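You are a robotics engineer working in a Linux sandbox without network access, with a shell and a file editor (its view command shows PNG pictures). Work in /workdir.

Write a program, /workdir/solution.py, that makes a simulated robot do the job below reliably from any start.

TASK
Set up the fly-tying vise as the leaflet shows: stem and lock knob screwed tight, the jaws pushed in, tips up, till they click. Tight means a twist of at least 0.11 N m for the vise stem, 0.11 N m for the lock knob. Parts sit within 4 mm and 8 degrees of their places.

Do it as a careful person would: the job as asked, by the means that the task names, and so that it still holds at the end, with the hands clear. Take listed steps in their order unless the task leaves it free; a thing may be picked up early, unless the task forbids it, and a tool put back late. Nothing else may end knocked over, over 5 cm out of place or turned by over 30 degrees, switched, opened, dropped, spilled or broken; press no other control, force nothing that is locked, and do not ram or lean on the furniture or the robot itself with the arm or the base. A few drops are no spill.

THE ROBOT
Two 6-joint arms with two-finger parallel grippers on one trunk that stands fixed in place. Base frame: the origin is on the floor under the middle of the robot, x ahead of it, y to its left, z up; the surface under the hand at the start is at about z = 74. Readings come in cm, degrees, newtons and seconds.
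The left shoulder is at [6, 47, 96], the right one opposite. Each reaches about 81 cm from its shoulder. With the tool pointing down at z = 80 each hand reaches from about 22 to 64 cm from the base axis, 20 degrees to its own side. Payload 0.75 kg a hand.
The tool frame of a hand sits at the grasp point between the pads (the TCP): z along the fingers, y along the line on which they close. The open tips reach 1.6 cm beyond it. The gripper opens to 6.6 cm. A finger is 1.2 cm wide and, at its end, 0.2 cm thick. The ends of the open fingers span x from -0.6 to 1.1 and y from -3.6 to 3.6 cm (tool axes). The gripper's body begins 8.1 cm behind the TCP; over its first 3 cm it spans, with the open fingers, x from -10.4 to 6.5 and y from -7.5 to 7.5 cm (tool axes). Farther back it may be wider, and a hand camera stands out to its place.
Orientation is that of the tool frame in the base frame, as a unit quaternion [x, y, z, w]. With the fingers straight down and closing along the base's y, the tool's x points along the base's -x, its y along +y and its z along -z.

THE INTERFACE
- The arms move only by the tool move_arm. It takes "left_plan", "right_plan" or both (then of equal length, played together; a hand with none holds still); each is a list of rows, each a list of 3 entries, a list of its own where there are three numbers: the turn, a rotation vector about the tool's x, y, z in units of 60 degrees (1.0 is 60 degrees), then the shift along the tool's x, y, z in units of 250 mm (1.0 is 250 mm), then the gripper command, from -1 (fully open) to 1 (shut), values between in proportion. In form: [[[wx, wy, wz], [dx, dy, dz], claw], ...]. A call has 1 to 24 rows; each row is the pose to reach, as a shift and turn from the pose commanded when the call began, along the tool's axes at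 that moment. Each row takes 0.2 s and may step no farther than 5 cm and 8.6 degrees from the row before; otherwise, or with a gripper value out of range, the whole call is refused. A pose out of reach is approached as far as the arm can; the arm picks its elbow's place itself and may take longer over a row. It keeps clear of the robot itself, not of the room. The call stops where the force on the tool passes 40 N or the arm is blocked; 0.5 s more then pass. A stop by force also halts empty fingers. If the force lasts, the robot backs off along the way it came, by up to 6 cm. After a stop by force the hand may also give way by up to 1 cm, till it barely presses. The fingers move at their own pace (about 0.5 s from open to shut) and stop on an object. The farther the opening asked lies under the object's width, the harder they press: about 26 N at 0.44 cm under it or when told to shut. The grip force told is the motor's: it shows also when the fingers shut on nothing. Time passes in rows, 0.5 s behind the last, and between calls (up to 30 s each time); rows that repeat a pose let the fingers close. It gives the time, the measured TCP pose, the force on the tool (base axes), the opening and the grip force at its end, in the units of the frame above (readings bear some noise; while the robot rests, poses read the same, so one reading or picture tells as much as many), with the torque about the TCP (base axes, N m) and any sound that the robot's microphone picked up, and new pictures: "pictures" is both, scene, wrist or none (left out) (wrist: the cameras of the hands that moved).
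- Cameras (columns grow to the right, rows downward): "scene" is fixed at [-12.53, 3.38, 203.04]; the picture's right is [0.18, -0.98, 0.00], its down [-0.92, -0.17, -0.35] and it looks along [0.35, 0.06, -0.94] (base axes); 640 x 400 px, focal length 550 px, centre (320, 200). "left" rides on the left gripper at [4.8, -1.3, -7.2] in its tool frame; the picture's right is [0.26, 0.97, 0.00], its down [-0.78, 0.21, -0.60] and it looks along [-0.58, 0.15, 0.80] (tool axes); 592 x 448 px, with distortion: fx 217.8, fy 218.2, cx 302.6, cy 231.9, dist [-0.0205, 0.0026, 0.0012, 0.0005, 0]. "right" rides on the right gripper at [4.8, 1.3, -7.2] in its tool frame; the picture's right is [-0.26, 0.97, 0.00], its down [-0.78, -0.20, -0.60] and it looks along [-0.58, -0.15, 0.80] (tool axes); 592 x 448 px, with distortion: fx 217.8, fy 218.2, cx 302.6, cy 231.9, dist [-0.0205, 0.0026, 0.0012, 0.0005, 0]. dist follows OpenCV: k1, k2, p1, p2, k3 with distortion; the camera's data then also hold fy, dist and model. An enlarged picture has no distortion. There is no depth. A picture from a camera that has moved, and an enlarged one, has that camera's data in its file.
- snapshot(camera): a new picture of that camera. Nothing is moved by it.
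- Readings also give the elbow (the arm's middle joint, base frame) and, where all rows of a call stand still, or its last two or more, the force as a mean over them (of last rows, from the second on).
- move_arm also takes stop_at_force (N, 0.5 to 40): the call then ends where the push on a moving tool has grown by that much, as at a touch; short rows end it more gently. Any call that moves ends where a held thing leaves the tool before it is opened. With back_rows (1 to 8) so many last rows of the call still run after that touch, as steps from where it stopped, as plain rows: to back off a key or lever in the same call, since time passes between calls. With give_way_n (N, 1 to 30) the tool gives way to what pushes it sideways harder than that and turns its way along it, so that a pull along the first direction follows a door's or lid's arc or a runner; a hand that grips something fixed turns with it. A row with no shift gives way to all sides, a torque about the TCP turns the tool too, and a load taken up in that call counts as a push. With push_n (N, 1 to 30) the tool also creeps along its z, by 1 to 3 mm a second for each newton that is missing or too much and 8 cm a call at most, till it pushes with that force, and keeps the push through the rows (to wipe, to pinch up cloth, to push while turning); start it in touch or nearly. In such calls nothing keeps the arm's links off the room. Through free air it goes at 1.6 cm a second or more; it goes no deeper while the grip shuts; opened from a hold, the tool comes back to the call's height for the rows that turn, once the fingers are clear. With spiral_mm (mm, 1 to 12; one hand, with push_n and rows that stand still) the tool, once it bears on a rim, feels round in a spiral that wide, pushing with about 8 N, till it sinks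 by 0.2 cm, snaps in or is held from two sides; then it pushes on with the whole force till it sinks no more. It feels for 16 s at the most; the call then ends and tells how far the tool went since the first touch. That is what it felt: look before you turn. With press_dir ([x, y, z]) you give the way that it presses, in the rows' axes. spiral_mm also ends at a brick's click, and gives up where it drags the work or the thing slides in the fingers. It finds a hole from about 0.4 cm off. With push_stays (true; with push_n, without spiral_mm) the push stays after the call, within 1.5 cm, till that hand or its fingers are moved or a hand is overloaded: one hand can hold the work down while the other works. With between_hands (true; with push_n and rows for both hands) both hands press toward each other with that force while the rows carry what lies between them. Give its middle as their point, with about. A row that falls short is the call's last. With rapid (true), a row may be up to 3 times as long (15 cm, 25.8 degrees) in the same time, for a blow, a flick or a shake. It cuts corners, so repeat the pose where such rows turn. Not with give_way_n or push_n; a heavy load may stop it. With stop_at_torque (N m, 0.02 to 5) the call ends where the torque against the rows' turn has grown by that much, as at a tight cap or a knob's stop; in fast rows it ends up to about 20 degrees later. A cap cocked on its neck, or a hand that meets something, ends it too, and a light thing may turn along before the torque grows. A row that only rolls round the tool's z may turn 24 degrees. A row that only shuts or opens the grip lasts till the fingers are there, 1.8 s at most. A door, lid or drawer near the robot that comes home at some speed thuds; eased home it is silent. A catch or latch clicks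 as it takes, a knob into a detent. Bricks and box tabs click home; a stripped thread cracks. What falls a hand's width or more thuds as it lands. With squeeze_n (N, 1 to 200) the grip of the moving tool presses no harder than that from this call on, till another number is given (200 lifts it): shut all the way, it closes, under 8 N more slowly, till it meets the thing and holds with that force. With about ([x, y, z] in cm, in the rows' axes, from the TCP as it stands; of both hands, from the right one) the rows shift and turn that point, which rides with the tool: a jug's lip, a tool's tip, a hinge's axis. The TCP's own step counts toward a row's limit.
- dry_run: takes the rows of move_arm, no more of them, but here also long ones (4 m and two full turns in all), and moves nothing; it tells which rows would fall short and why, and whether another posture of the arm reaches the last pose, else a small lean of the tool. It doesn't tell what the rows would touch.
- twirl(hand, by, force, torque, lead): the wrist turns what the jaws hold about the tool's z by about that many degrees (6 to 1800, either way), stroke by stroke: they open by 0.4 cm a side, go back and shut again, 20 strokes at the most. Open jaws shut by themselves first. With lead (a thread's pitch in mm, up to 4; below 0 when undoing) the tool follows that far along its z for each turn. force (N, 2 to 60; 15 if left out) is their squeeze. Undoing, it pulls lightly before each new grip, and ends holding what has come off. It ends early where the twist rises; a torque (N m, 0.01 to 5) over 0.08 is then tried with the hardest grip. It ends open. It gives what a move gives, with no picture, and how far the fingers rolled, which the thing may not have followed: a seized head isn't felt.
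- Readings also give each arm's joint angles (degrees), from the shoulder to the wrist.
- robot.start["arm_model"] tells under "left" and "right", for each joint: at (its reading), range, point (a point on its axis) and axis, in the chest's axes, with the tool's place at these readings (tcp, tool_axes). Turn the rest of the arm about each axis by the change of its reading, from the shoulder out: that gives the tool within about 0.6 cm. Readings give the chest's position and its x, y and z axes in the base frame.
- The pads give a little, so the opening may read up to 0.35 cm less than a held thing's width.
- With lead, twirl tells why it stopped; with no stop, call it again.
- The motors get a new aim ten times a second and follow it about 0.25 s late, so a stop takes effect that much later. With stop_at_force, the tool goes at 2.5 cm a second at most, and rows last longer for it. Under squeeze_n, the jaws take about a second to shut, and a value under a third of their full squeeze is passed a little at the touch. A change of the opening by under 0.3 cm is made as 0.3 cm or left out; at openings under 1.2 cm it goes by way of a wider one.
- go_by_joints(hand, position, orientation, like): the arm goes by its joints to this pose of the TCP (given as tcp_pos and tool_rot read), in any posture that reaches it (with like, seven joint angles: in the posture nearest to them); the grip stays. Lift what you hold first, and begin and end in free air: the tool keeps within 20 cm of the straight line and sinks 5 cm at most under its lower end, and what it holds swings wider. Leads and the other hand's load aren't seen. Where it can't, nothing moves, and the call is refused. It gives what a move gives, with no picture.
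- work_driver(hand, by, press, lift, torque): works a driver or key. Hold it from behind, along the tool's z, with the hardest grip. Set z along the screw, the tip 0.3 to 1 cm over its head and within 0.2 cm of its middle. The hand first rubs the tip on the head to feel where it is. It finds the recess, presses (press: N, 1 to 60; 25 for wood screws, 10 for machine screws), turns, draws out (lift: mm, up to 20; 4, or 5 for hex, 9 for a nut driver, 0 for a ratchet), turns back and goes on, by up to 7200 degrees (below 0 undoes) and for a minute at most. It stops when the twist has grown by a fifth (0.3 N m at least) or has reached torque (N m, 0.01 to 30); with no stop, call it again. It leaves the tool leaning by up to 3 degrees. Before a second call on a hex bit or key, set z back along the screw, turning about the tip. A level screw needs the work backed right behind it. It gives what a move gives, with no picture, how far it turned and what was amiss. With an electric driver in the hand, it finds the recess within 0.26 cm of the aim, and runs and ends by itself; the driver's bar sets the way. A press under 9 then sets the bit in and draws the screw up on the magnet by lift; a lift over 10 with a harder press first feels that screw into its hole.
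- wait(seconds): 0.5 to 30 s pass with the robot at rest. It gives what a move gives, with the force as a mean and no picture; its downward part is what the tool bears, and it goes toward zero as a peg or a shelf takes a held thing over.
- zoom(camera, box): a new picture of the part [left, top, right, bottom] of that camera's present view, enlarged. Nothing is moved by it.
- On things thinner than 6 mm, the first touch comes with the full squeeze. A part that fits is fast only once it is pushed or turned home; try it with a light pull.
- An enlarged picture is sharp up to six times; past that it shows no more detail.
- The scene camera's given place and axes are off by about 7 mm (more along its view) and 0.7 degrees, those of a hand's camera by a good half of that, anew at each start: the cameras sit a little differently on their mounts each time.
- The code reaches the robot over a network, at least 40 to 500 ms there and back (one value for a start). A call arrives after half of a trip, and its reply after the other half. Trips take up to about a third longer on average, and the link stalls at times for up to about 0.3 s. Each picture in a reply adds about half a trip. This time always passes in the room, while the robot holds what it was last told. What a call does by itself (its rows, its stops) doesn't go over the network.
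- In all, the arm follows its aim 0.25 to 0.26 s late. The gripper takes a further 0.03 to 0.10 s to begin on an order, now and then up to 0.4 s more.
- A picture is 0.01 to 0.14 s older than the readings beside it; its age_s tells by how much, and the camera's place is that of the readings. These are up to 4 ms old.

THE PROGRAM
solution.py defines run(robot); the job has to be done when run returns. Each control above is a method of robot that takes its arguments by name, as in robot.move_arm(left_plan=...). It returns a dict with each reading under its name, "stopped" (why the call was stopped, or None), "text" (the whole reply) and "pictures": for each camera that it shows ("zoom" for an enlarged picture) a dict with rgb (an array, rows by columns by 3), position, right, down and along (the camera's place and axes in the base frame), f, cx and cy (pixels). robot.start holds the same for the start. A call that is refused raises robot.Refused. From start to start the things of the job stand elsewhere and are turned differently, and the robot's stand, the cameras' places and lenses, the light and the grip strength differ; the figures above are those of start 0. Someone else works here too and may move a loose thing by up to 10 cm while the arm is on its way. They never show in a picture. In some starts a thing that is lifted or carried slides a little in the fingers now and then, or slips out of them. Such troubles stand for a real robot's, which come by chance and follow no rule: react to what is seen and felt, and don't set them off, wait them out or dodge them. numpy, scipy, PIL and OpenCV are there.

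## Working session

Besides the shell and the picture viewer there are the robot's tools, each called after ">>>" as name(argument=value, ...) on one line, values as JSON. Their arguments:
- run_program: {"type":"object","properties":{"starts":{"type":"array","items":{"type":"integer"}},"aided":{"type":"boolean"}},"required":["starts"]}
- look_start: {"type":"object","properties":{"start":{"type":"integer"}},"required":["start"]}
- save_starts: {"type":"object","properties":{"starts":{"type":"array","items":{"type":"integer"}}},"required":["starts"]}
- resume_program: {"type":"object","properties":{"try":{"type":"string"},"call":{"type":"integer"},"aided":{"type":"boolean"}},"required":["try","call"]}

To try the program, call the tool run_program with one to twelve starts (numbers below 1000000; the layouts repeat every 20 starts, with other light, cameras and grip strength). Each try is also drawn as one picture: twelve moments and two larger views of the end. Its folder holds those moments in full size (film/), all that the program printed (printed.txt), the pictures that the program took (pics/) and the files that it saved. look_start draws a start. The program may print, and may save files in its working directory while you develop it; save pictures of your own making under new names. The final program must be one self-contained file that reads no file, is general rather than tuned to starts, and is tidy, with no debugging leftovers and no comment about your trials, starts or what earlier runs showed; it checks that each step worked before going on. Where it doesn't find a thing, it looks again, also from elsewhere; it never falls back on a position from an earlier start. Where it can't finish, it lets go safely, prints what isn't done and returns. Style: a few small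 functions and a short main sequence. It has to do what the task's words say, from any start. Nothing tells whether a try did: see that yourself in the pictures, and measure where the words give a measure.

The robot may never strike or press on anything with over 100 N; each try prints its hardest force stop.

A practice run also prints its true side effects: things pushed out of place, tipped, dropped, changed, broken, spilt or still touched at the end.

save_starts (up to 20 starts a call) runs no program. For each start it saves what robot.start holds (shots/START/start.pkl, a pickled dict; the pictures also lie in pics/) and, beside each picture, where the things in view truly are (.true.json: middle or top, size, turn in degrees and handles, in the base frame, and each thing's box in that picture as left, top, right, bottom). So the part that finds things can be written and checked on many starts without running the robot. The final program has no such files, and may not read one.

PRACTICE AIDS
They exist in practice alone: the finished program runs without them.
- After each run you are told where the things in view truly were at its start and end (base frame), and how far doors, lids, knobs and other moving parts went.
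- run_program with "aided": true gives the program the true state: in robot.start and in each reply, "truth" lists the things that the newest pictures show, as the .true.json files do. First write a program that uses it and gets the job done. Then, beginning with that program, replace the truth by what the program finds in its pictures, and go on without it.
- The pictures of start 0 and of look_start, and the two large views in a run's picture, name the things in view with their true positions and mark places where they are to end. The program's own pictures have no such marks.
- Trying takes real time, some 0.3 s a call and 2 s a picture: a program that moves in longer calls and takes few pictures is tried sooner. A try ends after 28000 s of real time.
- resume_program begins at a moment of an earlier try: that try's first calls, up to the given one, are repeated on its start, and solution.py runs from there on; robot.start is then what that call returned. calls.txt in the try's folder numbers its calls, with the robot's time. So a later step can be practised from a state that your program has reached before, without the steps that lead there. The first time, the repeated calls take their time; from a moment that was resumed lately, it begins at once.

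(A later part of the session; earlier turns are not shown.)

```bash
cd /workdir; cat src/pic.py src/est.py; cat exp/devlib.py; cat pm.py; cat lg.sh
```

```text
# ---------------------------------------------------------------- pictures

PAINTS = ["steel", "wood", "brass", "blue", "green", "black", "white", "brown"]


def colours(rgb):
    """Brightness, redness and yellowness of each pixel, on a log scale."""
    red, green, blue = np.moveaxis(np.log(cv2.GaussianBlur(rgb, (0, 0), 0.9).astype(np.float32) + 8), 2, 0)
    return np.dstack([(red + green + blue) / 3, red - green, green - blue])


def wood_colour(rgb):
    """The table top's colour in a wide view: it is the large bright and yellowish part."""
    pixels = colours(rgb).reshape(-1, 3)
    ranked = pixels[np.argsort(pixels @ [1, 0, 3])]
    rough = np.median(ranked[int(0.8 * len(ranked)):], axis=0)
    return np.median(pixels[(np.abs(pixels - rough) < [0.35, 0.035, 0.05]).all(1)], axis=0)


def paint_map(rgb, wood):
    bright, red, yellow = np.moveaxis(colours(rgb) - wood, 2, 0)
    tests = [yellow > 0.22, (yellow < -0.5) & (red < -0.3), (red < -0.29) & (yellow > red + 0.05),
             bright < np.where(yellow < -0.3, -0.6, -0.9), (yellow < -0.14) & (red < -0.07),
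             (cv2.GaussianBlur(red - yellow / 2, (0, 0), 2) > 0.04) & (bright < -0.08)]
    return np.select(tests, range(2, 8), 1)


def sample(image, pixels):
    pixels = pixels.astype(np.float32)
    layers = [cv2.remap(np.ascontiguousarray(image[..., k:k + 3]), pixels, None, cv2.INTER_LINEAR,
                        borderMode=cv2.BORDER_REPLICATE) for k in range(0, image.shape[2], 3)]
    return np.concatenate(layers, axis=-1)


class Picture:
    """An undistorted picture of a hand's camera, with its paints and edges made ready for matching."""

    def __init__(self, side, data, wood):
        self.side, self.rgb, self.paints = side, data["rgb"], paint_map(data["rgb"], wood)
        self.f, self.centre = data["f"], np.array([data["cx"], data["cy"]]) - 0.5
        self.size, self.eye, self.hands = np.array(self.rgb.shape[1::-1]), side + " camera", {}
        tone = cv2.GaussianBlur(np.log(self.rgb.astype(np.float32) + 30), (0, 0), 0.9)
        self.slopes = np.dstack([cv2.Scharr(tone, -1, dx, 1 - dx, scale=1 / 32) for dx in (1, 0)])
        self.distances = self.edge_distances()

    def edge_distances(self):
        """For each of twelve directions, the distance of every pixel from an edge that faces that way."""
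        gx, gy = np.split(self.slopes, 2, axis=2)
        xx, yy, xy = (gx * gx).mean(2), (gy * gy).mean(2), (gx * gy).mean(2)
        facing, strength = np.arctan2(2 * xy, xx - yy) / 2, np.sqrt(np.hypot(xx - yy, 2 * xy)) * 4000
        ridges = cv2.Canny(*[(strength * f(facing)).astype(np.int16) for f in (np.cos, np.sin)], 50, 90, L2gradient=True)
        apart = [np.abs(wrap(np.degrees(facing) - 15 * k, 180)) for k in range(12)]
        return np.array([cv2.distanceTransform(np.uint8((ridges == 0) | (a > 19)), cv2.DIST_L2, 3) for a in apart])

    def pixels(self, seen):
        return self.centre + self.f * seen[..., :2] / np.maximum(seen[..., 2:], 0.1)

    def ray(self, pixel):
        return np.r_[(pixel - self.centre) / self.f, 1]

    def inside(self, pixels, margin=3):
        return ((pixels > margin) & (pixels < self.size - 1 - margin)).all(-1)

    def cells(self, pixels):
        return tuple(np.clip(pixels[..., k] + 0.5, 0, self.size[k] - 1).astype(int) for k in (1, 0))

    def misfit(self, pixels, normals, paints, slack):
        """How badly outline points fit: by the distance to an edge and by the paint on either side of them."""
        way = np.round(np.degrees(np.arctan2(normals[:, 1], normals[:, 0])) / 15).astype(int) % 12
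        cost = np.minimum(self.distances[(way, *self.cells(pixels))] / (slack + 1.3), 1)
        inner, outer = [self.paints[self.cells(pixels + (k * (slack + 1) * normals.T).T)] == paints for k in (-1, 1)]
        cost += (0.35 - 0.7 * inner + 0.35 * outer) * (paints > 0)
        return np.where(self.inside(pixels, 0), cost, 0.7)

    def crossings(self, pixels, normals, reach):
        """Offsets and weights of the edges that a short line across each outline point meets."""
        steps, tangents = np.arange(-reach - 1, reach + 2), normals[:, ::-1] * [-1, 1]
        lines = pixels[:, None] + steps[:, None] * normals[:, None]
        slopes = sum(sample(self.slopes, lines + k * tangents[:, None]) for k in (-1.5, 0, 1.5)) / 3
        across, along = [norm(slopes[..., :3] * d[:, :1, None] + slopes[..., 3:] * d[:, 1:, None], axis=2)
                         for d in (normals, tangents)]
        before, here, after = across[:, :-2], across[:, 1:-1], across[:, 2:]
        clear = np.maximum(here - 2 * along[:, 1:-1], 0) * (here > before) * (here >= after)
        places = steps[1:-1] + np.clip((after - before) / (2 * (2 * here - before - after) + 1e-9), -1, 1)
        return places, clear ** 2 / (clear ** 2 + 0.025 ** 2) * (0.4 + 0.6 * here / (here.max(1, keepdims=True) + 1e-9))


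# ---------------------------------------------------------------- fitting outlines to pictures

def hidden(points, blockers):
    covered = np.zeros(len(points), bool)
    for pose, solids in blockers:
        back = inv(pose)
        local = apply(back, points)
        for solid in solids:
            covered |= solid.hides(back[:3, 3], local)
    return covered


class Outline:
    """Points on the visible edges of a thing (camera frame), with their outward normals and the paint inside."""

    def __init__(self, picture, seen_as, solids, blockers, count):
        solids = [solid for solid in solids if solid.paint]
        edges, sharp = np.concatenate([s.edges for s in solids]), np.concatenate([s.sharp for s in solids])
        owner = np.repeat(np.arange(len(solids)), [len(s.edges) for s in solids])
        facing = (edges[:, 2:] * (inv(seen_as)[:3, 3] - edges[:, :1])).sum(2) > 0
        ends, rim = apply(seen_as, edges[:, :2]), facing[:, 0] != facing[:, 1]
        runs = np.diff(picture.pixels(ends), axis=1)[:, 0]
        lengths = norm(runs, axis=1) * (rim | facing[:, 0] & sharp) * (ends[..., 2] > 1).all(1) + 1e-9
        marks = np.arange(1, lengths.sum(), np.clip(lengths.sum() / count, 2.5, 8))
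        edge = np.searchsorted(np.cumsum(lengths), marks)
        back = (np.cumsum(lengths)[edge] - marks) / lengths[edge]
        self.points = ends[edge, 1] + back[:, None] * (ends[edge, 0] - ends[edge, 1])
        self.picture, self.origin, self.pixels = picture, seen_as[:3, 3], picture.pixels(self.points)
        normals = runs[edge, ::-1] * [-1, 1] / lengths[edge, None]
        middles = picture.pixels(apply(seen_as, [s.centre for s in solids]))[owner[edge]]
        self.normals = normals * np.sign(((self.pixels - middles) * normals).sum(1) + 1e-9)[:, None]
        self.paints = np.array([PAINTS.index(s.paint) for s in solids])[owner[edge]] * rim[edge]
        self.groups, self.scales = 2 * owner[edge] + rim[edge], picture.f / self.points[:, 2]
        self.keep(~hidden(self.points, [(seen_as, solids)]))
        whole = len(self.points)
        self.keep(picture.inside(self.pixels))
        self.keep(~hidden(self.points, blockers))
        self.shown = len(self.points) / max(whole, 1)

    def keep(self, which):
        for name in "points", "pixels", "normals", "paints", "groups", "scales":
            setattr(self, name, getattr(self, name)[which])
        return self

    def thinned(self, count):
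        return copy.copy(self).keep(slice(None, None, len(self.points) // count + 1))

    def slopes(self):
        """How the pixels move with a twist of the thing in the camera frame."""
        by_shift = np.zeros((len(self.points), 2, 3))
        by_shift[:, :, :2], by_shift[:, :, 2] = np.eye(2), -self.points[:, :2] / self.points[:, 2:]
        by_shift *= self.scales[:, None, None]
        return np.concatenate([by_shift, np.cross((self.points - self.origin)[:, None], by_shift)], axis=2)

    def misfit(self, pixels, slack):
        return self.picture.misfit(pixels, self.normals, self.paints, np.hypot(slack, 0.03 * self.scales)).mean(-1)


def search(outline, slope, rng):
    """The step, in standard deviations, that lays an outline best on the picture."""
    slopes = outline.slopes() @ slope
    across = np.einsum("ni,nij->nj", outline.normals, slopes)
    swing, ways = [a[:6] for a in np.linalg.svd(across / np.sqrt(len(across)), full_matrices=False)[1:]]
    best, slack = np.zeros((1, 6)), max(swing[0], 1.6)
    for count in (3000, 1500, 1000, 800, 800, 800):
        spread = np.minimum(slack / (swing + 1e-9), 1) * (1.3 if len(best) == 1 else 0.8)
        tries = np.vstack([best, best[rng.integers(len(best), size=count)] + rng.normal(size=(count, 6)) * spread])
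        slack = max(slack * 0.45, 1.2)
        cost = outline.misfit(outline.pixels + np.moveaxis(slopes @ ways.T @ tries.T, 2, 0), slack)
        best = tries[np.argsort(cost + 0.005 * (tries ** 2).sum(1))[:count // 40]]
        if slack == 1.2 and count < 1500:
            break
    return best[0] @ ways


def refine(outline, slope, so_far, reach):
    """Fits an outline to the edges near it. Gives a further step and the covariance then left."""
    noise, size = np.hypot(0.45, 0.015 * outline.scales), len(so_far)
    ways = np.c_[outline.normals, np.full(len(noise), 1.5)] * 0.7 * noise[:, None]
    flaws = [ways * (outline.groups == group)[:, None] for group in set(outline.groups)]
    rows = np.hstack([np.einsum("ni,nij->nj", outline.normals, outline.slopes()) @ slope, *flaws])
    places, weights = outline.picture.crossings(outline.pixels, outline.normals, reach)
    worth, step = min(1, 50 / len(rows)), np.zeros(rows.shape[1])
    so_far = np.r_[so_far, step[size:]]
    for blur in np.linspace(reach / 3, 0, 6).tolist() + [0, 0]:
        match = weights * np.exp(-0.5 * ((places - (rows @ step)[:, None]) / (1.3 * noise[:, None] + blur)) ** 2)
        trust = match.sum(1) / (match.sum(1) + 0.15)
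        weighted = rows.T * (worth * trust / noise ** 2)
        information = weighted @ rows + np.eye(len(step))
        step = np.linalg.solve(information, weighted @ ((match * places).sum(1) / (match.sum(1) + 1e-12)) - so_far)
    return step[:size], inv(information)[:size, :size]
import pickle, time, sys, os
np.set_printoptions(precision=2, suppress=True, linewidth=200)
T0=time.time(); CALLS=[0]; LAST={}
def log(*a): 
    with open('log.txt','a') as f: print('[%d %.0fs]'%(CALLS[0],LAST.get('time_s',0)),*a,file=f)
class Logged:
    def __init__(self,robot): self._r=robot; self.start=robot.start; self.Refused=robot.Refused; LAST.update(robot.start)
    def __getattr__(self,name):
        def call(**k):
            CALLS[0]+=1
            r=getattr(self._r,name)(**k); LAST.update(r); TRUE.update(truth(*NAMES.values()))
            if name not in('zoom',):
                known=('time_s','left_','right_','chest')
                extra=[l for l in r['text'].split('\n') if not l.startswith(known) and 'joints allow' not in l and 'stops so far' not in l and not l.startswith('truth')]
                if r.get('stopped'): log('   stop at',{h:r[h+'_joint angles'] for h in HANDED},{h:r[h+'_contact_force'] for h in HANDED})
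                if r.get('stopped') or extra: log('   !',name,r.get('stopped'),extra)
            return r
        return call
NAMES={'vise pedestal':'pedestal','vise stem board':'stem board','vise jaws board':'jaws board','leaflet':'leaflet','clippings dish':'dish','spacer sleeve':'sleeve','bobbin cradle':'cradle','rotary head':'head','vise stem':'stem','lock knob':'knob','vise jaws':'jaws'}
def truth(*names):
    T=LAST.get('truth') or []
    if isinstance(T,dict): T=T.get('things',[])
    return {NAMES.get(t['name']):(t['centre'],t.get('yaw'),t.get('tilt')) for t in T if NAMES.get(t['name']) in names}
def draw(W,pic,k=1.5):
    im=cv2.resize(pic.rgb,None,fx=k,fy=k,interpolation=cv2.INTER_CUBIC)
    for n in W.things():
        if any(s.paint for s in W.shapes[n]):
            for u in W.outline(pic,n).pixels: cv2.circle(im,tuple(int(x) for x in np.round((u+0.5)*k-0.5)),1,(255,0,0),-1)
    return im
_look,_picture,_fit=Arm.look,Arm.picture,World.fit; FITS={}; PIC=[None]
def picture(self,points):
    PIC[0]=_picture(self,points); return PIC[0]
def fit(self,picture,name,worst=0.45):
    r=_fit(self,picture,name,worst)
    if r is not None: FITS[name]=FITS.get(name,'')+' %.2f'%r
    return r
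def state(W): return dict(W.__dict__,shapes=None)
def look(self,name,*spots,**k):
    FITS.clear(); W=self.world; before=inv(self.pose)@W.pose(name); keep=copy.deepcopy(state(W)); r=_look(self,name,*spots,**k); p=PIC[0]
    log('look',self.side,name,' |'.join(k+v for k,v in FITS.items()),'moved',offset(before,inv(self.pose)@W.pose(name))*np.repeat([1,57.3],3))
    cv2.imwrite('L%03d_%s_%s.jpg'%(CALLS[0],self.side[0],name),draw(W,p)[...,::-1])
    pickle.dump((keep,state(W),{a.side:a.gap for a in (self,self.other)},self.side,self.wood,dict(rgb=p.rgb,f=p.f,cx=p.centre[0]+.5,cy=p.centre[1]+.5)),open('L%03d.pkl'%CALLS[0],'wb'))
    return r
Arm.look,Arm.picture,World.fit=look,picture,fit
def checkpoint(arms,tag):
    log('CHECKPOINT',tag)
    pickle.dump((CALLS[0],state(arms[0].world),[{k:v for k,v in a.__dict__.items() if k not in('robot','world','other','latest')} for a in arms]),open('ck_%s.pkl'%tag,'wb'))
def restore(robot,path):
    CALLS[0],w,aa=pickle.load(open(path,'rb')); W=World(); W.__dict__.update(w,shapes=dict(SHAPES)); arms=[Arm.__new__(Arm) for _ in aa]
    for a,d,o in zip(arms,aa,arms[::-1]): a.__dict__.update(d,robot=robot,world=W,other=o); W.hand_read(a.side,a.joints,a.gap)
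    return arms
def setup(robot):
    W=World(); arms=[Arm(robot,W,s) for s in HANDED]; arms[0].other,arms[1].other=arms[::-1]
    return arms
def err(a,b): return offset(a,b)*np.repeat([1,57.3],3)
def rel(W,n,p='pedestal'): return err(np.eye(4),inv(W.pose(p))@W.pose(n))

TRUE={}
def true_rel(*names):
    """truth of parts in the true pedestal frame (centre, yaw, tilt)"""
    if 'pedestal' not in TRUE: return ''
    c,yaw,_=TRUE['pedestal']; P=frame([c[0],c[1],74])@turn(Z,yaw+PYAW)@shift(-4); out=' TRUE ped (%.1f %.1f %.1f; %s)'%(*c,yaw)
    for n in names:
        if n in TRUE and n!='pedestal': out+=' %s %s yaw %s tilt %s'%(n,apply(inv(P),TRUE[n][0]),None if TRUE[n][1] is None else round(wrap(TRUE[n][1]-yaw-PYAW)),TRUE[n][2])
    return out
PYAW=180
REC=[]; _play=Arm.play
def play(self,commands,**k):
    r=_play(self,commands,**k)
    if not r['stopped']: REC.append((self.side,self.aim.copy(),self.joints.copy(),r[self.side+'_contact_force'],r[self.side+'_wrist_torque']))
    return r
Arm.play=play
def dump(): pickle.dump(REC,open('rec.pkl','wb'))
exec(open('/workdir/dev1.py').read())
def log(*a): print(*a)
def truth(*a): return ''
def err(a,b): return offset(a,b)*np.repeat([1,57.3],3)
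def load(d,n,ck=None,after=True):
    ck=ck or sorted(glob.glob(d+'/ck_*.pkl'))[0]
    CALLS,w,aa=pickle.load(open(ck,'rb'))
    keep,w2,gaps,side,wood,pic=pickle.load(open(d+'/L%03d.pkl'%n,'rb'))
    W=World(); W.__dict__.update(w2 if after else keep,shapes=dict(SHAPES)); arms=[Arm.__new__(Arm) for _ in aa]
    for a,dd,o in zip(arms,aa,arms[::-1]):
        a.__dict__.update(dd,robot=None,world=W,other=o); a.joints=W.joints[a.side]; a.gap=gaps[a.side]; W.hand_read(a.side,a.joints,a.gap)
    arms.sort(key=lambda a:a.side)
    return W,arms,Picture(side,pic,wood)
def gaps(W,pose,gap,skip=()):
    pts=apply(pose,hand_cloud(gap)); return {n:round(float(c),2) for n in W.things() if n not in skip and (c:=clearance(pts,[(W.pose(n),W.shapes[n])],5))<2}
#!/bin/sh
# lg.sh RUN [from-pattern]
grep -v '] look ' runs/$1/log.txt | grep -v 'twist -\?0.0[0-9]\|CHECKPOINT.*_\(held\|in\)x\|square \[\|stops so far: [0-9]*, the hardest at [0-9]* N.\]$' | sed -n "/${2:-.}/,\$p" | cut -c1-${W:-230}
```

```bash
cd /workdir; for s in 3 40 47 49 51; do echo "== $s"; awk '/CHECKPOINT dish_1/{exit} {print}' runs/042_start$s/log.txt | grep -E "turn 1[34][0-9][0-9] |hand yaw|tight stem|idle|straddle" | cut -c1-210 | tail -14; done
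```

```text
== 3
[59 111s] straddle [-0.08  0.06 -0.17  0.25  0.3  -0.13] [ 0.03  0.01 -0.23  0.08 -0.04  2.81]  TRUE ped (43.1 12.0 75.4; 69.0) stem [ 0.01  0.07 11.1 ] yaw -5 tilt 0
[64 117s] idle 0.02
[96 178s] turn 1355 twist 0.04 lag -0.7 gap 0.75 z 92.87 [45.31 15.16 92.92] [0.04] {'stem': ([44.6, 15.7, 84.6], -25.0, 0)} {'pedestal': ([43.2, 12.0, 75.4], 69.0, 0)}
[102 188s] turn 1370 twist 0.05 lag -0.6 gap 0.78 z 93.02 [45.31 15.19 92.92] [0.02] {'stem': ([44.6, 15.7, 84.6], -40.0, 0)} {'pedestal': ([43.2, 12.0, 75.4], 69.0, 0)}
[109 197s] turn 1384 twist 0.04 lag -0.5 gap 0.72 z 92.83 [45.29 15.21 92.92] [0.11] {'stem': ([44.6, 15.7, 84.6], -54.0, 0)} {'pedestal': ([43.2, 12.0, 75.4], 69.0, 0)}
[110 198s] turn 1398 twist 0.06 lag -0.4 gap 0.72 z 92.82 [45.29 15.22 92.92] [0.11] {'stem': ([44.6, 15.7, 84.6], -68.0, 0)} {'pedestal': ([43.2, 12.0, 75.4], 69.0, 0)}
[111 200s] turn 1412 twist 0.03 lag -0.6 gap 0.72 z 92.83 [45.29 15.22 92.92] [0.11] {'stem': ([44.6, 15.7, 84.6], -82.0, 0)} {'pedestal': ([43.2, 12.0, 75.4], 69.0, 0)}
[112 201s] turn 1426 twist 0.16 lag -0.7 gap 0.72 z 92.82 [45.29 15.22 92.92] [0.11] {'stem': ([44.6, 15.7, 84.6], -96.0, 0)} {'pedestal': ([43.1, 12.0, 75.4], 69.0, 0)}
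[113 202s] turn 1430 twist 0.17 lag -0.5 gap 0.72 z 92.81 [45.29 15.22 92.92] [0.11] {'stem': ([44.6, 15.7, 84.6], -100.0, 0)} {'pedestal': ([43.1, 12.0, 75.4], 69.0, 0)}
[114 203s] turn 1434 twist 0.19 lag -0.7 gap 0.72 z 92.81 [45.29 15.21 92.92] [0.11] {'stem': ([44.6, 15.7, 84.6], -103.0, 0)} {'pedestal': ([43.1, 12.0, 75.4], 69.0, 0)}
[115 204s] turn 1438 twist 0.17 lag -0.5 gap 0.72 z 92.81 [45.29 15.23 92.92] [0.1] {'stem': ([44.6, 15.7, 84.6], -107.0, 0)} {'pedestal': ([43.1, 12.0, 75.4], 69.0, 0)}
[116 205s] turn 1442 twist 0.23 lag -0.7 gap 0.72 z 92.81 [45.29 15.22 92.92] [0.11] {'stem': ([44.6, 15.7, 84.6], -110.0, 0)} {'pedestal': ([43.1, 12.0, 75.4], 69.0, 0)}
[117 206s] hand yaw 1.1
[123 215s] tight stem False True [-0.    0.    1.78  0.03  0.01  1.35]  TRUE ped (43.1 12.0 75.4; 69.0) stem [ 0.01  0.07 10.6 ] yaw 1 tilt 0 head [25.32 -0.28  1.9 ] yaw -160 tilt 90 dish [-19.07 -13.57   1.8 
== 40
[56 91s] straddle [ 0.1   0.04  0.02 -0.26 -0.32  0.1 ] [ 0.03 -0.   -0.03 -0.04 -0.39 -0.69]  TRUE ped (41.8 15.6 75.4; 7.0) stem [-0.02  0.09 11.1 ] yaw 83 tilt 0
[61 96s] idle 0.00
[99 159s] turn 1370 twist 0.06 lag -0.6 gap 0.76 z 93.00 [45.45 15.78 93.07] [-0.09] {'stem': ([45.8, 16.1, 84.6], -16.0, 0)} {'pedestal': ([41.8, 15.6, 75.4], 6.0, 0)}
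[105 166s] turn 1384 twist 0.04 lag -0.5 gap 0.73 z 93.07 [45.42 15.79 93.07] [-0.05] {'stem': ([45.8, 16.1, 84.6], -31.0, 0)} {'pedestal': ([41.8, 15.7, 75.4], 6.0, 0)}
[106 166s] turn 1398 twist 0.08 lag -0.6 gap 0.73 z 93.06 [45.42 15.79 93.07] [-0.05] {'stem': ([45.8, 16.1, 84.6], -45.0, 0)} {'pedestal': ([41.8, 15.7, 75.4], 6.0, 0)}
[107 167s] turn 1402 twist 0.05 lag -0.4 gap 0.73 z 93.06 [45.42 15.79 93.07] [-0.05] {'stem': ([45.8, 16.1, 84.6], -49.0, 0)} {'pedestal': ([41.8, 15.7, 75.4], 6.0, 0)}
[108 168s] turn 1416 twist 0.06 lag -0.7 gap 0.73 z 93.06 [45.41 15.81 93.07] [-0.05] {'stem': ([45.8, 16.1, 84.6], -63.0, 0)} {'pedestal': ([41.8, 15.7, 75.4], 6.0, 0)}
[109 169s] turn 1430 twist 0.19 lag -0.5 gap 0.73 z 93.05 [45.42 15.79 93.07] [-0.05] {'stem': ([45.8, 16.1, 84.6], -76.0, 0)} {'pedestal': ([41.8, 15.7, 75.4], 6.0, 0)}
[110 170s] turn 1434 twist 0.21 lag -0.7 gap 0.73 z 93.03 [45.41 15.82 93.07] [-0.07] {'stem': ([45.8, 16.1, 84.6], -79.0, 0)} {'pedestal': ([41.8, 15.7, 75.4], 6.0, 0)}
[111 171s] turn 1438 twist 0.21 lag -0.6 gap 0.73 z 93.03 [45.41 15.83 93.07] [-0.07] {'stem': ([45.8, 16.1, 84.6], -83.0, 0)} {'pedestal': ([41.8, 15.7, 75.4], 6.0, 0)}
[112 172s] hand yaw 0.5
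[118 181s] tight stem False True [-0.   -0.    1.79 -0.11  0.13  2.46]  TRUE ped (41.8 15.7 75.4; 6.0) stem [-0.02  0.02 10.6 ] yaw 92 tilt 0 head [16.72 15.76  1.9 ] yaw -99 tilt 90 dish [ 11.4  -26.22   1.8 ]
== 47
[59 101s] straddle [ 0.04 -0.01  0.15  0.1   0.04 -0.04] [ 0.01 -0.   -0.02  0.03 -0.14  0.63]  TRUE ped (40.3 18.4 75.4; -10.0) stem [-0.08  0.09 11.1 ] yaw 83 tilt 0
[64 106s] idle 0.04
[98 166s] turn 1357 twist 0.05 lag -0.7 gap 0.76 z 92.71 [44.81 17.32 92.93] [0.03] {'stem': ([44.4, 17.7, 84.6], -18.0, 0)} {'pedestal': ([40.5, 18.5, 75.4], -12.0, 0)}
[105 176s] turn 1370 twist 0.03 lag -0.5 gap 0.76 z 92.77 [44.84 17.32 92.93] [0.03] {'stem': ([44.4, 17.7, 84.6], -31.0, 0)} {'pedestal': ([40.5, 18.5, 75.4], -12.0, 0)}
[111 182s] turn 1384 twist 0.05 lag -0.7 gap 0.76 z 92.76 [44.83 17.33 92.93] [0.04] {'stem': ([44.4, 17.7, 84.6], -45.0, 0)} {'pedestal': ([40.5, 18.5, 75.4], -12.0, 0)}
[112 183s] turn 1398 twist 0.06 lag -0.5 gap 0.76 z 92.77 [44.83 17.33 92.93] [0.04] {'stem': ([44.4, 17.7, 84.6], -59.0, 0)} {'pedestal': ([40.5, 18.5, 75.4], -12.0, 0)}
[113 184s] turn 1412 twist 0.02 lag -0.5 gap 0.76 z 92.76 [44.83 17.32 92.93] [0.04] {'stem': ([44.4, 17.7, 84.6], -73.0, 0)} {'pedestal': ([40.5, 18.5, 75.4], -12.0, 0)}
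[114 185s] turn 1426 twist 0.08 lag -0.5 gap 0.76 z 92.76 [44.83 17.32 92.93] [0.04] {'stem': ([44.4, 17.7, 84.6], -87.0, 0)} {'pedestal': ([40.5, 18.5, 75.4], -12.0, 0)}
[115 186s] turn 1440 twist 0.10 lag -0.7 gap 0.76 z 92.75 [44.83 17.32 92.93] [0.04] {'stem': ([44.4, 17.7, 84.6], -101.0, 0)} {'pedestal': ([40.5, 18.5, 75.4], -12.0, 0)}
[116 187s] turn 1454 twist 0.22 lag -0.9 gap 0.76 z 92.75 [44.84 17.33 92.93] [0.04] {'stem': ([44.4, 17.7, 84.6], -114.0, 0)} {'pedestal': ([40.5, 18.5, 75.4], -12.0, 0)}
[117 188s] turn 1458 twist 0.21 lag -0.7 gap 0.76 z 92.75 [44.84 17.33 92.93] [0.03] {'stem': ([44.4, 17.7, 84.6], -117.0, 0)} {'pedestal': ([40.5, 18.5, 75.4], -12.0, 0)}
[118 188s] hand yaw -16.9
[124 197s] tight stem False True [ -0.01   0.01   1.8   -0.01   0.04 -15.32]  TRUE ped (40.5 18.5 75.4; -12.0) stem [ 0.02 -0.03 10.6 ] yaw 75 tilt 0 head [ 3.8 20.2  1.9] yaw -80 tilt 90 dish [ 17.82 -22.21   
== 49
[184 361s] straddle [-0.02 -0.11 -0.    0.02 -0.19 -0.23] [ 0.   -0.02 -0.12 -0.05  0.23 -0.09]  TRUE ped (49.6 19.0 75.4; -86.0) stem [-0.    0.08 11.1 ] yaw -97 tilt 0
[189 366s] idle 0.02
[230 441s] turn 1370 twist 0.02 lag -0.7 gap 0.76 z 92.79 [49.99 14.61 92.91] [-0.04] {'stem': ([49.4, 14.9, 84.6], 72.0, 0)} {'pedestal': ([49.3, 18.9, 75.4], -88.0, 0)}
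[237 451s] turn 1384 twist 0.08 lag -0.5 gap 0.73 z 92.75 [49.83 14.67 92.91] [0.12] {'stem': ([49.4, 14.9, 84.6], 57.0, 0)} {'pedestal': ([49.3, 18.9, 75.4], -88.0, 0)}
[238 452s] turn 1398 twist 0.05 lag -0.5 gap 0.73 z 92.75 [49.84 14.67 92.91] [0.12] {'stem': ([49.4, 14.9, 84.6], 43.0, 0)} {'pedestal': ([49.3, 18.9, 75.4], -88.0, 0)}
[239 453s] turn 1412 twist 0.06 lag -0.5 gap 0.73 z 92.74 [49.84 14.67 92.91] [0.11] {'stem': ([49.4, 14.9, 84.6], 29.0, 0)} {'pedestal': ([49.3, 18.8, 75.4], -88.0, 0)}
[240 454s] turn 1426 twist 0.10 lag -0.7 gap 0.73 z 92.73 [49.84 14.64 92.91] [0.11] {'stem': ([49.4, 14.9, 84.6], 15.0, 0)} {'pedestal': ([49.3, 18.8, 75.4], -88.0, 0)}
[241 455s] turn 1430 twist 0.13 lag -0.7 gap 0.73 z 92.73 [49.84 14.64 92.91] [0.11] {'stem': ([49.4, 14.9, 84.6], 12.0, 0)} {'pedestal': ([49.3, 18.8, 75.4], -88.0, 0)}
[242 456s] turn 1434 twist 0.17 lag -0.8 gap 0.73 z 92.73 [49.84 14.64 92.91] [0.11] {'stem': ([49.4, 14.9, 84.6], 8.0, 0)} {'pedestal': ([49.3, 18.8, 75.4], -88.0, 0)}
[243 457s] turn 1438 twist 0.22 lag -0.6 gap 0.73 z 92.73 [49.84 14.64 92.91] [0.11] {'stem': ([49.4, 14.9, 84.6], 4.0, 0)} {'pedestal': ([49.3, 18.8, 75.4], -88.0, 0)}
[244 458s] hand yaw 1.6
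[251 468s] tight stem False True [ 0.   -0.01  1.78 -0.02  0.08  3.11]  TRUE ped (49.3 18.8 75.4; -88.0) stem [-0.    0.04 10.6 ] yaw -88 tilt 0 head [-19.6    9.13   1.9 ] yaw 18 tilt 90 dish [32.34  9.22  1.8
== 51
[62 118s] straddle [-0.14  0.21 -0.15  0.42  0.46 -0.04] [ 0.01  0.02 -0.01 -0.01  0.04  2.2 ]  TRUE ped (42.3 6.2 75.4; 36.0) stem [-0.08 -0.   11.1 ] yaw -4 tilt 0
[67 123s] idle 0.03
[101 185s] turn 1322 twist 0.06 lag -0.7 gap 0.74 z 92.89 [45.55  8.47 93.01] [-0.04] {'stem': ([45.6, 8.5, 84.7], -27.0, 0)} {'pedestal': ([42.3, 6.2, 75.4], 36.0, 0)}
[107 195s] turn 1370 twist 0.03 lag -0.4 gap 0.75 z 93.05 [45.51  8.52 93.01] [0.04] {'stem': ([45.5, 8.6, 84.6], -76.0, 0)} {'pedestal': ([42.3, 6.2, 75.4], 36.0, 0)}
[113 201s] turn 1384 twist 0.08 lag -0.7 gap 0.72 z 93.11 [45.51  8.5  93.01] [0.05] {'stem': ([45.6, 8.6, 84.6], -90.0, 0)} {'pedestal': ([42.3, 6.2, 75.4], 36.0, 0)}
[114 202s] turn 1398 twist 0.08 lag -0.5 gap 0.72 z 93.10 [45.51  8.49 93.01] [0.07] {'stem': ([45.6, 8.6, 84.6], -104.0, 0)} {'pedestal': ([42.3, 6.2, 75.4], 36.0, 0)}
[115 203s] turn 1412 twist 0.03 lag -0.4 gap 0.72 z 93.10 [45.52  8.5  93.01] [0.05] {'stem': ([45.6, 8.6, 84.6], -118.0, 0)} {'pedestal': ([42.3, 6.2, 75.4], 36.0, 0)}
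[116 204s] turn 1426 twist 0.04 lag -0.6 gap 0.72 z 93.10 [45.52  8.5  93.01] [0.05] {'stem': ([45.6, 8.6, 84.6], -132.0, 0)} {'pedestal': ([42.3, 6.2, 75.4], 36.0, 0)}
[117 205s] turn 1440 twist 0.12 lag -0.8 gap 0.72 z 93.10 [45.52  8.5  93.01] [0.05] {'stem': ([45.6, 8.6, 84.6], -145.0, 0)} {'pedestal': ([42.3, 6.2, 75.4], 36.0, 0)}
[118 206s] turn 1444 twist 0.17 lag -0.4 gap 0.72 z 93.09 [45.53  8.51 93.01] [0.05] {'stem': ([45.6, 8.6, 84.6], -149.0, 0)} {'pedestal': ([42.3, 6.2, 75.4], 36.0, 0)}
[119 207s] turn 1448 twist 0.21 lag -0.7 gap 0.72 z 93.09 [45.53  8.51 93.01] [0.05] {'stem': ([45.6, 8.6, 84.6], -153.0, 0)} {'pedestal': ([42.3, 6.2, 75.4], 36.0, 0)}
[120 208s] turn 1452 twist 0.21 lag -0.7 gap 0.72 z 93.09 [45.53  8.51 93.01] [0.04] {'stem': ([45.6, 8.6, 84.6], -156.0, 0)} {'pedestal': ([42.3, 6.2, 75.4], 36.0, 0)}
[121 209s] hand yaw -11.3
[127 218s] tight stem False True [ -0.     0.     1.79   0.04   0.02 -12.79]  TRUE ped (42.3 6.2 75.4; 36.0) stem [-0.08 -0.   10.6 ] yaw -12 tilt 0 head [15.42 13.33  1.9 ] yaw -135 tilt 90 dish [-16.25 -21.75
```

```bash
cd /workdir; for s in 3 40 47 49 51; do echo "== $s"; awk '/CHECKPOINT knob_1/{f=1} /CHECKPOINT jaws_1/{exit} f{print}' runs/042_start$s/log.txt | grep -E "turn 2[0-9][0-9][0-9] |tight knob|idle|straddle" | cut -c1-260 | sed 's/\[[-0-9. ]*\] \[[-0-9. ]*\] {/{/' | tail -12; grep "END" runs/042_start$s/log.txt | cut -c1-500; done
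```

```text
== 3
[357 664s] turn 2132 twist 0.02 lag -0.7 gap 2.23 z 94.93 {'knob': ([44.6, 15.7, 93.3], -132.0, 0)} {'pedestal': ([43.1, 12.0, 75.4], 69.0, 0)}
[358 664s] turn 2146 twist 0.05 lag -0.7 gap 2.23 z 94.93 {'knob': ([44.6, 15.7, 93.3], -146.0, 0)} {'pedestal': ([43.1, 12.0, 75.4], 69.0, 0)}
[359 666s] turn 2160 twist 0.07 lag -0.6 gap 2.23 z 94.92 {'knob': ([44.6, 15.7, 93.3], -160.0, 0)} {'pedestal': ([43.1, 12.0, 75.4], 69.0, 0)}
[360 667s] turn 2174 twist 0.04 lag -0.4 gap 2.23 z 94.92 {'knob': ([44.6, 15.7, 93.3], -174.0, 0)} {'pedestal': ([43.1, 12.0, 75.4], 69.0, 0)}
[361 668s] turn 2188 twist 0.04 lag -0.6 gap 2.23 z 94.91 {'knob': ([44.6, 15.7, 93.3], 172.0, 0)} {'pedestal': ([43.1, 12.0, 75.4], 69.0, 0)}
[362 669s] turn 2202 twist 0.07 lag -0.6 gap 2.23 z 94.91 {'knob': ([44.6, 15.7, 93.3], 158.0, 0)} {'pedestal': ([43.1, 12.0, 75.4], 69.0, 0)}
[363 670s] turn 2216 twist 0.05 lag -0.3 gap 2.23 z 94.91 {'knob': ([44.6, 15.7, 93.3], 143.0, 0)} {'pedestal': ([43.1, 12.0, 75.4], 69.0, 0)}
[364 671s] turn 2230 twist 0.07 lag -0.7 gap 2.23 z 94.91 {'knob': ([44.6, 15.7, 93.3], 130.0, 0)} {'pedestal': ([43.1, 12.0, 75.4], 69.0, 0)}
[365 672s] turn 2244 twist 0.16 lag -0.7 gap 2.23 z 94.90 {'knob': ([44.6, 15.7, 93.3], 116.0, 0)} {'pedestal': ([43.1, 12.0, 75.4], 69.0, 0)}
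[366 673s] turn 2248 twist 0.22 lag -0.8 gap 2.23 z 94.90 {'knob': ([44.6, 15.7, 93.3], 112.0, 0)} {'pedestal': ([43.1, 12.0, 75.4], 69.0, 0)}
[367 674s] turn 2252 twist 0.25 lag -0.8 gap 2.23 z 94.90 {'knob': ([44.6, 15.7, 93.3], 108.0, 0)} {'pedestal': ([43.1, 12.0, 75.4], 69.0, 0)}
[374 686s] tight knob False True [ 0.   -0.   18.54  0.01  0.06 -9.38]  TRUE ped (43.1 12.0 75.4; 69.0) knob [ 0.01  0.07 19.3 ] yaw -141 tilt 0 head [-0.44 -1.28 17.4 ] yaw -27 tilt 90 dish [ 3.68 -0.01  5.6 ] yaw 178 tilt 0 cradle [ 3.67 -4.73 15.3 ] yaw 127
[465 884s] END  TRUE ped (43.2 12.1 75.4; 68.0) stem [ 0.01  0.   10.6 ] yaw -2 tilt 0 dish [3.78 0.02 5.6 ] yaw -179 tilt 0 sleeve [0.01 0.   9.9 ] yaw -55 tilt 0 cradle [ 3.94 -4.66 15.3 ] yaw 130 tilt 2 head [-0.41 -1.35 17.4 ] yaw 0 tilt 90 knob [ 0.01  0.   19.3 ] yaw -141 tilt 0 jaws [ 6.17 -0.31 18.  ] yaw -20 tilt 90
== 40
[360 631s] turn 2090 twist 0.07 lag -1.0 gap 2.29 z 94.76 {'knob': ([45.8, 16.1, 93.3], -29.0, 0)} {'pedestal': ([41.8, 15.7, 75.4], 6.0, 0)}
[367 640s] turn 2104 twist 0.05 lag -0.7 gap 2.23 z 94.88 {'knob': ([45.8, 16.1, 93.3], -43.0, 0)} {'pedestal': ([41.9, 15.7, 75.4], 6.0, 0)}
[368 641s] turn 2118 twist 0.05 lag -0.7 gap 2.23 z 94.88 {'knob': ([45.8, 16.1, 93.3], -57.0, 0)} {'pedestal': ([41.9, 15.7, 75.4], 6.0, 0)}
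[369 642s] turn 2132 twist 0.03 lag -0.4 gap 2.23 z 94.88 {'knob': ([45.8, 16.1, 93.3], -71.0, 0)} {'pedestal': ([41.9, 15.7, 75.4], 6.0, 0)}
[370 643s] turn 2146 twist 0.03 lag -0.6 gap 2.23 z 94.89 {'knob': ([45.8, 16.1, 93.3], -85.0, 0)} {'pedestal': ([41.9, 15.7, 75.4], 6.0, 0)}
[371 644s] turn 2160 twist 0.09 lag -0.7 gap 2.23 z 94.88 {'knob': ([45.8, 16.1, 93.3], -99.0, 0)} {'pedestal': ([41.9, 15.7, 75.4], 6.0, 0)}
[372 645s] turn 2174 twist 0.12 lag -1.0 gap 2.23 z 94.87 {'knob': ([45.9, 16.1, 93.3], -112.0, 0)} {'pedestal': ([41.9, 15.7, 75.4], 6.0, 0)}
[373 646s] turn 2178 twist 0.13 lag -0.5 gap 2.23 z 94.86 {'knob': ([45.9, 16.1, 93.3], -117.0, 0)} {'pedestal': ([41.9, 15.7, 75.4], 6.0, 0)}
[374 647s] turn 2182 twist 0.14 lag -0.6 gap 2.23 z 94.86 {'knob': ([45.9, 16.1, 93.3], -121.0, 0)} {'pedestal': ([41.9, 15.7, 75.4], 6.0, 0)}
[375 648s] turn 2186 twist 0.22 lag -1.1 gap 2.23 z 94.86 {'knob': ([45.9, 16.1, 93.3], -124.0, 0)} {'pedestal': ([41.9, 15.7, 75.4], 6.0, 0)}
[376 648s] turn 2190 twist 0.23 lag -1.1 gap 2.23 z 94.86 {'knob': ([45.8, 16.1, 93.3], -128.0, 0)} {'pedestal': ([41.9, 15.7, 75.4], 6.0, 0)}
[383 658s] tight knob False True [  0.     0.01  18.54  -0.01   0.03 -29.96]  TRUE ped (41.9 15.7 75.4; 6.0) knob [ 0.08  0.01 19.3 ] yaw 46 tilt 0 head [-0.37 -1.35 17.4 ] yaw -54 tilt 90 dish [ 3.79 -0.08  5.6 ] yaw 179 tilt 0 cradle [ 3.8  -4.81 15.3 ] yaw 
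[499 864s] END  TRUE ped (41.9 15.6 75.4; 6.0) stem [ 0.07 -0.09 10.6 ] yaw 89 tilt 0 dish [ 3.76 -0.38  5.6 ] yaw 175 tilt 0 sleeve [ 0.07 -0.09  9.9 ] yaw 34 tilt 180 cradle [ 3.57 -5.08 15.3 ] yaw 125 tilt 2 head [-0.38 -1.45 17.4 ] yaw -26 tilt 90 knob [ 0.07 -0.09 19.3 ] yaw 46 tilt 0 jaws [ 6.19 -0.23 18.  ] yaw 87 tilt 90
== 47
[296 486s] idle 0.04
[347 577s] turn 2090 twist 0.04 lag -0.7 gap 2.27 z 94.96 {'knob': ([44.4, 17.7, 93.3], 117.0, 0)} {'pedestal': ([40.5, 18.5, 75.4], -12.0, 0)}
[353 584s] turn 2104 twist 0.06 lag -0.7 gap 2.23 z 94.97 {'knob': ([44.4, 17.7, 93.3], 102.0, 0)} {'pedestal': ([40.5, 18.5, 75.4], -12.0, 0)}
[354 585s] turn 2118 twist 0.02 lag -0.5 gap 2.23 z 94.97 {'knob': ([44.4, 17.7, 93.3], 88.0, 0)} {'pedestal': ([40.5, 18.5, 75.4], -12.0, 0)}
[355 586s] turn 2132 twist 0.06 lag -0.6 gap 2.23 z 94.96 {'knob': ([44.4, 17.7, 93.3], 74.0, 0)} {'pedestal': ([40.5, 18.5, 75.4], -12.0, 0)}
[356 586s] turn 2146 twist 0.05 lag -0.4 gap 2.23 z 94.97 {'knob': ([44.4, 17.7, 93.3], 60.0, 0)} {'pedestal': ([40.5, 18.5, 75.4], -12.0, 0)}
[357 587s] turn 2160 twist 0.05 lag -0.5 gap 2.23 z 94.97 {'knob': ([44.4, 17.7, 93.3], 46.0, 0)} {'pedestal': ([40.5, 18.5, 75.4], -12.0, 0)}
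[358 588s] turn 2174 twist 0.07 lag -0.5 gap 2.23 z 94.97 {'knob': ([44.4, 17.7, 93.3], 32.0, 0)} {'pedestal': ([40.5, 18.5, 75.4], -12.0, 0)}
[359 589s] turn 2188 twist 0.20 lag -0.8 gap 2.23 z 94.96 {'knob': ([44.4, 17.7, 93.3], 18.0, 0)} {'pedestal': ([40.5, 18.5, 75.4], -12.0, 0)}
[360 590s] turn 2192 twist 0.22 lag -0.8 gap 2.23 z 94.96 {'knob': ([44.4, 17.7, 93.3], 15.0, 0)} {'pedestal': ([40.5, 18.5, 75.4], -12.0, 0)}
[361 591s] turn 2196 twist 0.23 lag -0.5 gap 2.23 z 94.96 {'knob': ([44.4, 17.7, 93.3], 12.0, 0)} {'pedestal': ([40.5, 18.5, 75.4], -12.0, 0)}
[368 601s] tight knob False True [ 0.01 -0.01 18.55  0.01  0.01 37.83]  TRUE ped (40.5 18.5 75.4; -12.0) knob [ 0.02 -0.03 19.3 ] yaw -156 tilt 0 head [-0.75 -1.21 17.4 ] yaw -42 tilt 90 dish [ 3.71 -0.06  5.6 ] yaw 179 tilt 0 cradle [ 3.53 -5.01 15.3 ] yaw 12
[546 898s] END  TRUE ped (40.5 18.5 75.4; -12.0) stem [-0.1   0.05 10.6 ] yaw 71 tilt 0 dish [ 3.71 -0.06  5.6 ] yaw 178 tilt 0 sleeve [-0.    0.07  9.9 ] yaw 108 tilt 0 cradle [ 3.78 -4.75 15.3 ] yaw 129 tilt 2 head [-0.87 -1.14 17.4 ] yaw -22 tilt 90 knob [ 0.02 -0.03 19.3 ] yaw -157 tilt 0 jaws [ 5.87 -2.06 18.  ] yaw 68 tilt 90
== 49
[476 889s] turn 2145 twist 0.04 lag -0.5 gap 2.24 z 95.06 {'knob': ([49.3, 14.8, 93.3], 59.0, 0)} {'pedestal': ([49.2, 18.8, 75.4], -89.0, 0)}
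[477 890s] turn 2159 twist 0.07 lag -0.7 gap 2.24 z 95.05 {'knob': ([49.3, 14.8, 93.3], 46.0, 0)} {'pedestal': ([49.2, 18.8, 75.4], -89.0, 0)}
[478 891s] turn 2173 twist 0.03 lag -0.8 gap 2.24 z 95.01 {'knob': ([49.3, 14.8, 93.3], 32.0, 0)} {'pedestal': ([49.2, 18.8, 75.4], -89.0, 0)}
[479 892s] turn 2187 twist -0.01 lag -0.7 gap 2.24 z 95.01 {'knob': ([49.2, 14.8, 93.3], 18.0, 0)} {'pedestal': ([49.2, 18.8, 75.4], -89.0, 0)}
[480 893s] turn 2201 twist 0.09 lag -0.7 gap 2.24 z 95.01 {'knob': ([49.2, 14.8, 93.3], 3.0, 0)} {'pedestal': ([49.2, 18.8, 75.4], -89.0, 0)}
[481 894s] turn 2215 twist 0.03 lag -0.5 gap 2.24 z 95.00 {'knob': ([49.3, 14.8, 93.3], -11.0, 0)} {'pedestal': ([49.2, 18.8, 75.4], -89.0, 0)}
[482 895s] turn 2229 twist 0.12 lag -0.9 gap 2.24 z 95.00 {'knob': ([49.3, 14.8, 93.3], -24.0, 0)} {'pedestal': ([49.2, 18.8, 75.4], -89.0, 0)}
[483 896s] turn 2233 twist 0.15 lag -0.6 gap 2.24 z 94.99 {'knob': ([49.3, 14.8, 93.3], -29.0, 0)} {'pedestal': ([49.2, 18.8, 75.4], -89.0, 0)}
[484 897s] turn 2237 twist 0.21 lag -0.8 gap 2.24 z 94.99 {'knob': ([49.3, 14.8, 93.3], -33.0, 0)} {'pedestal': ([49.2, 18.8, 75.4], -89.0, 0)}
[485 898s] turn 2241 twist 0.18 lag -0.7 gap 2.24 z 94.99 {'knob': ([49.3, 14.8, 93.3], -37.0, 0)} {'pedestal': ([49.2, 18.8, 75.4], -89.0, 0)}
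[486 899s] turn 2245 twist 0.25 lag -0.9 gap 2.24 z 95.00 {'knob': ([49.3, 14.8, 93.3], -40.0, 0)} {'pedestal': ([49.2, 18.8, 75.4], -89.0, 0)}
[493 909s] tight knob False True [ 0.    0.02 18.55 -0.03 -0.04  2.87]  TRUE ped (49.2 18.8 75.4; -89.0) knob [ 0.    0.07 19.3 ] yaw -132 tilt 0 head [-0.52 -1.32 17.4 ] yaw -52 tilt 90 dish [ 3.69 -0.29  5.6 ] yaw 175 tilt 0 cradle [ 3.61 -4.89 15.3 ] yaw 12
[556 1022s] END  TRUE ped (49.2 18.8 75.4; -89.0) stem [ 0.    0.07 10.6 ] yaw -93 tilt 0 dish [ 3.69 -0.29  5.6 ] yaw 175 tilt 0 sleeve [-0.   -0.03  9.9 ] yaw 12 tilt 0 cradle [ 3.61 -4.89 15.4 ] yaw 126 tilt 2 head [-0.52 -1.32 17.4 ] yaw 11 tilt 90 knob [ 0.    0.07 19.3 ] yaw -132 tilt 0 jaws [ 6.19 -0.44 18.  ] yaw 83 tilt 90
== 51
[515 937s] turn 2132 twist 0.05 lag -0.8 gap 2.22 z 94.99 {'knob': ([45.7, 8.5, 93.3], 66.0, 0)} {'pedestal': ([42.4, 6.2, 75.4], 35.0, 0)}
[516 938s] turn 2146 twist 0.05 lag -0.8 gap 2.22 z 94.99 {'knob': ([45.7, 8.5, 93.3], 52.0, 0)} {'pedestal': ([42.4, 6.2, 75.4], 35.0, 0)}
[517 939s] turn 2160 twist 0.05 lag -0.7 gap 2.22 z 94.98 {'knob': ([45.7, 8.5, 93.3], 38.0, 0)} {'pedestal': ([42.4, 6.2, 75.4], 35.0, 0)}
[518 940s] turn 2174 twist 0.06 lag -0.6 gap 2.22 z 94.98 {'knob': ([45.7, 8.5, 93.3], 24.0, 0)} {'pedestal': ([42.4, 6.2, 75.4], 35.0, 0)}
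[519 941s] turn 2188 twist 0.08 lag -0.6 gap 2.22 z 94.95 {'knob': ([45.7, 8.5, 93.3], 10.0, 0)} {'pedestal': ([42.4, 6.2, 75.4], 35.0, 0)}
[520 942s] turn 2202 twist 0.07 lag -0.6 gap 2.22 z 94.95 {'knob': ([45.7, 8.5, 93.3], -5.0, 0)} {'pedestal': ([42.4, 6.2, 75.4], 35.0, 0)}
[521 943s] turn 2216 twist 0.09 lag -0.5 gap 2.22 z 94.94 {'knob': ([45.7, 8.5, 93.3], -19.0, 0)} {'pedestal': ([42.4, 6.2, 75.4], 35.0, 0)}
[522 944s] turn 2230 twist 0.05 lag -0.8 gap 2.22 z 94.94 {'knob': ([45.7, 8.5, 93.3], -32.0, 0)} {'pedestal': ([42.4, 6.2, 75.4], 35.0, 0)}
[523 945s] turn 2244 twist 0.08 lag -0.5 gap 2.22 z 94.95 {'knob': ([45.7, 8.5, 93.3], -47.0, 0)} {'pedestal': ([42.4, 6.2, 75.4], 35.0, 0)}
[524 946s] turn 2258 twist 0.22 lag -1.1 gap 2.22 z 94.94 {'knob': ([45.7, 8.5, 93.3], -60.0, 0)} {'pedestal': ([42.4, 6.2, 75.4], 35.0, 0)}
[525 947s] turn 2262 twist 0.22 lag -0.6 gap 2.22 z 94.94 {'knob': ([45.7, 8.5, 93.3], -64.0, 0)} {'pedestal': ([42.4, 6.2, 75.4], 35.0, 0)}
[533 961s] tight knob False True [  0.     0.    18.54   0.01   0.01 -25.17]  TRUE ped (42.4 6.2 75.4; 35.0) knob [-0.02  0.01 19.3 ] yaw 80 tilt 0 head [-0.74 -1.2  17.4 ] yaw -48 tilt 90 dish [ 3.71 -0.41  5.6 ] yaw 173 tilt 0 cradle [ 3.38 -5.06 15.3 ] yaw 
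[717 1335s] END  TRUE ped (42.4 6.2 75.4; 35.0) stem [-0.02  0.01 10.6 ] yaw -17 tilt 0 dish [3.75 0.17 5.6 ] yaw -178 tilt 0 sleeve [-0.02  0.01  9.9 ] yaw 70 tilt 0 cradle [ 4.03 -4.66 15.3 ] yaw 131 tilt 2 head [-0.74 -1.2  17.4 ] yaw -22 tilt 90 knob [ 0.06 -0.05 19.3 ] yaw 80 tilt 0 jaws [ 5.98 -1.88 18.  ] yaw 69 tilt 90
```

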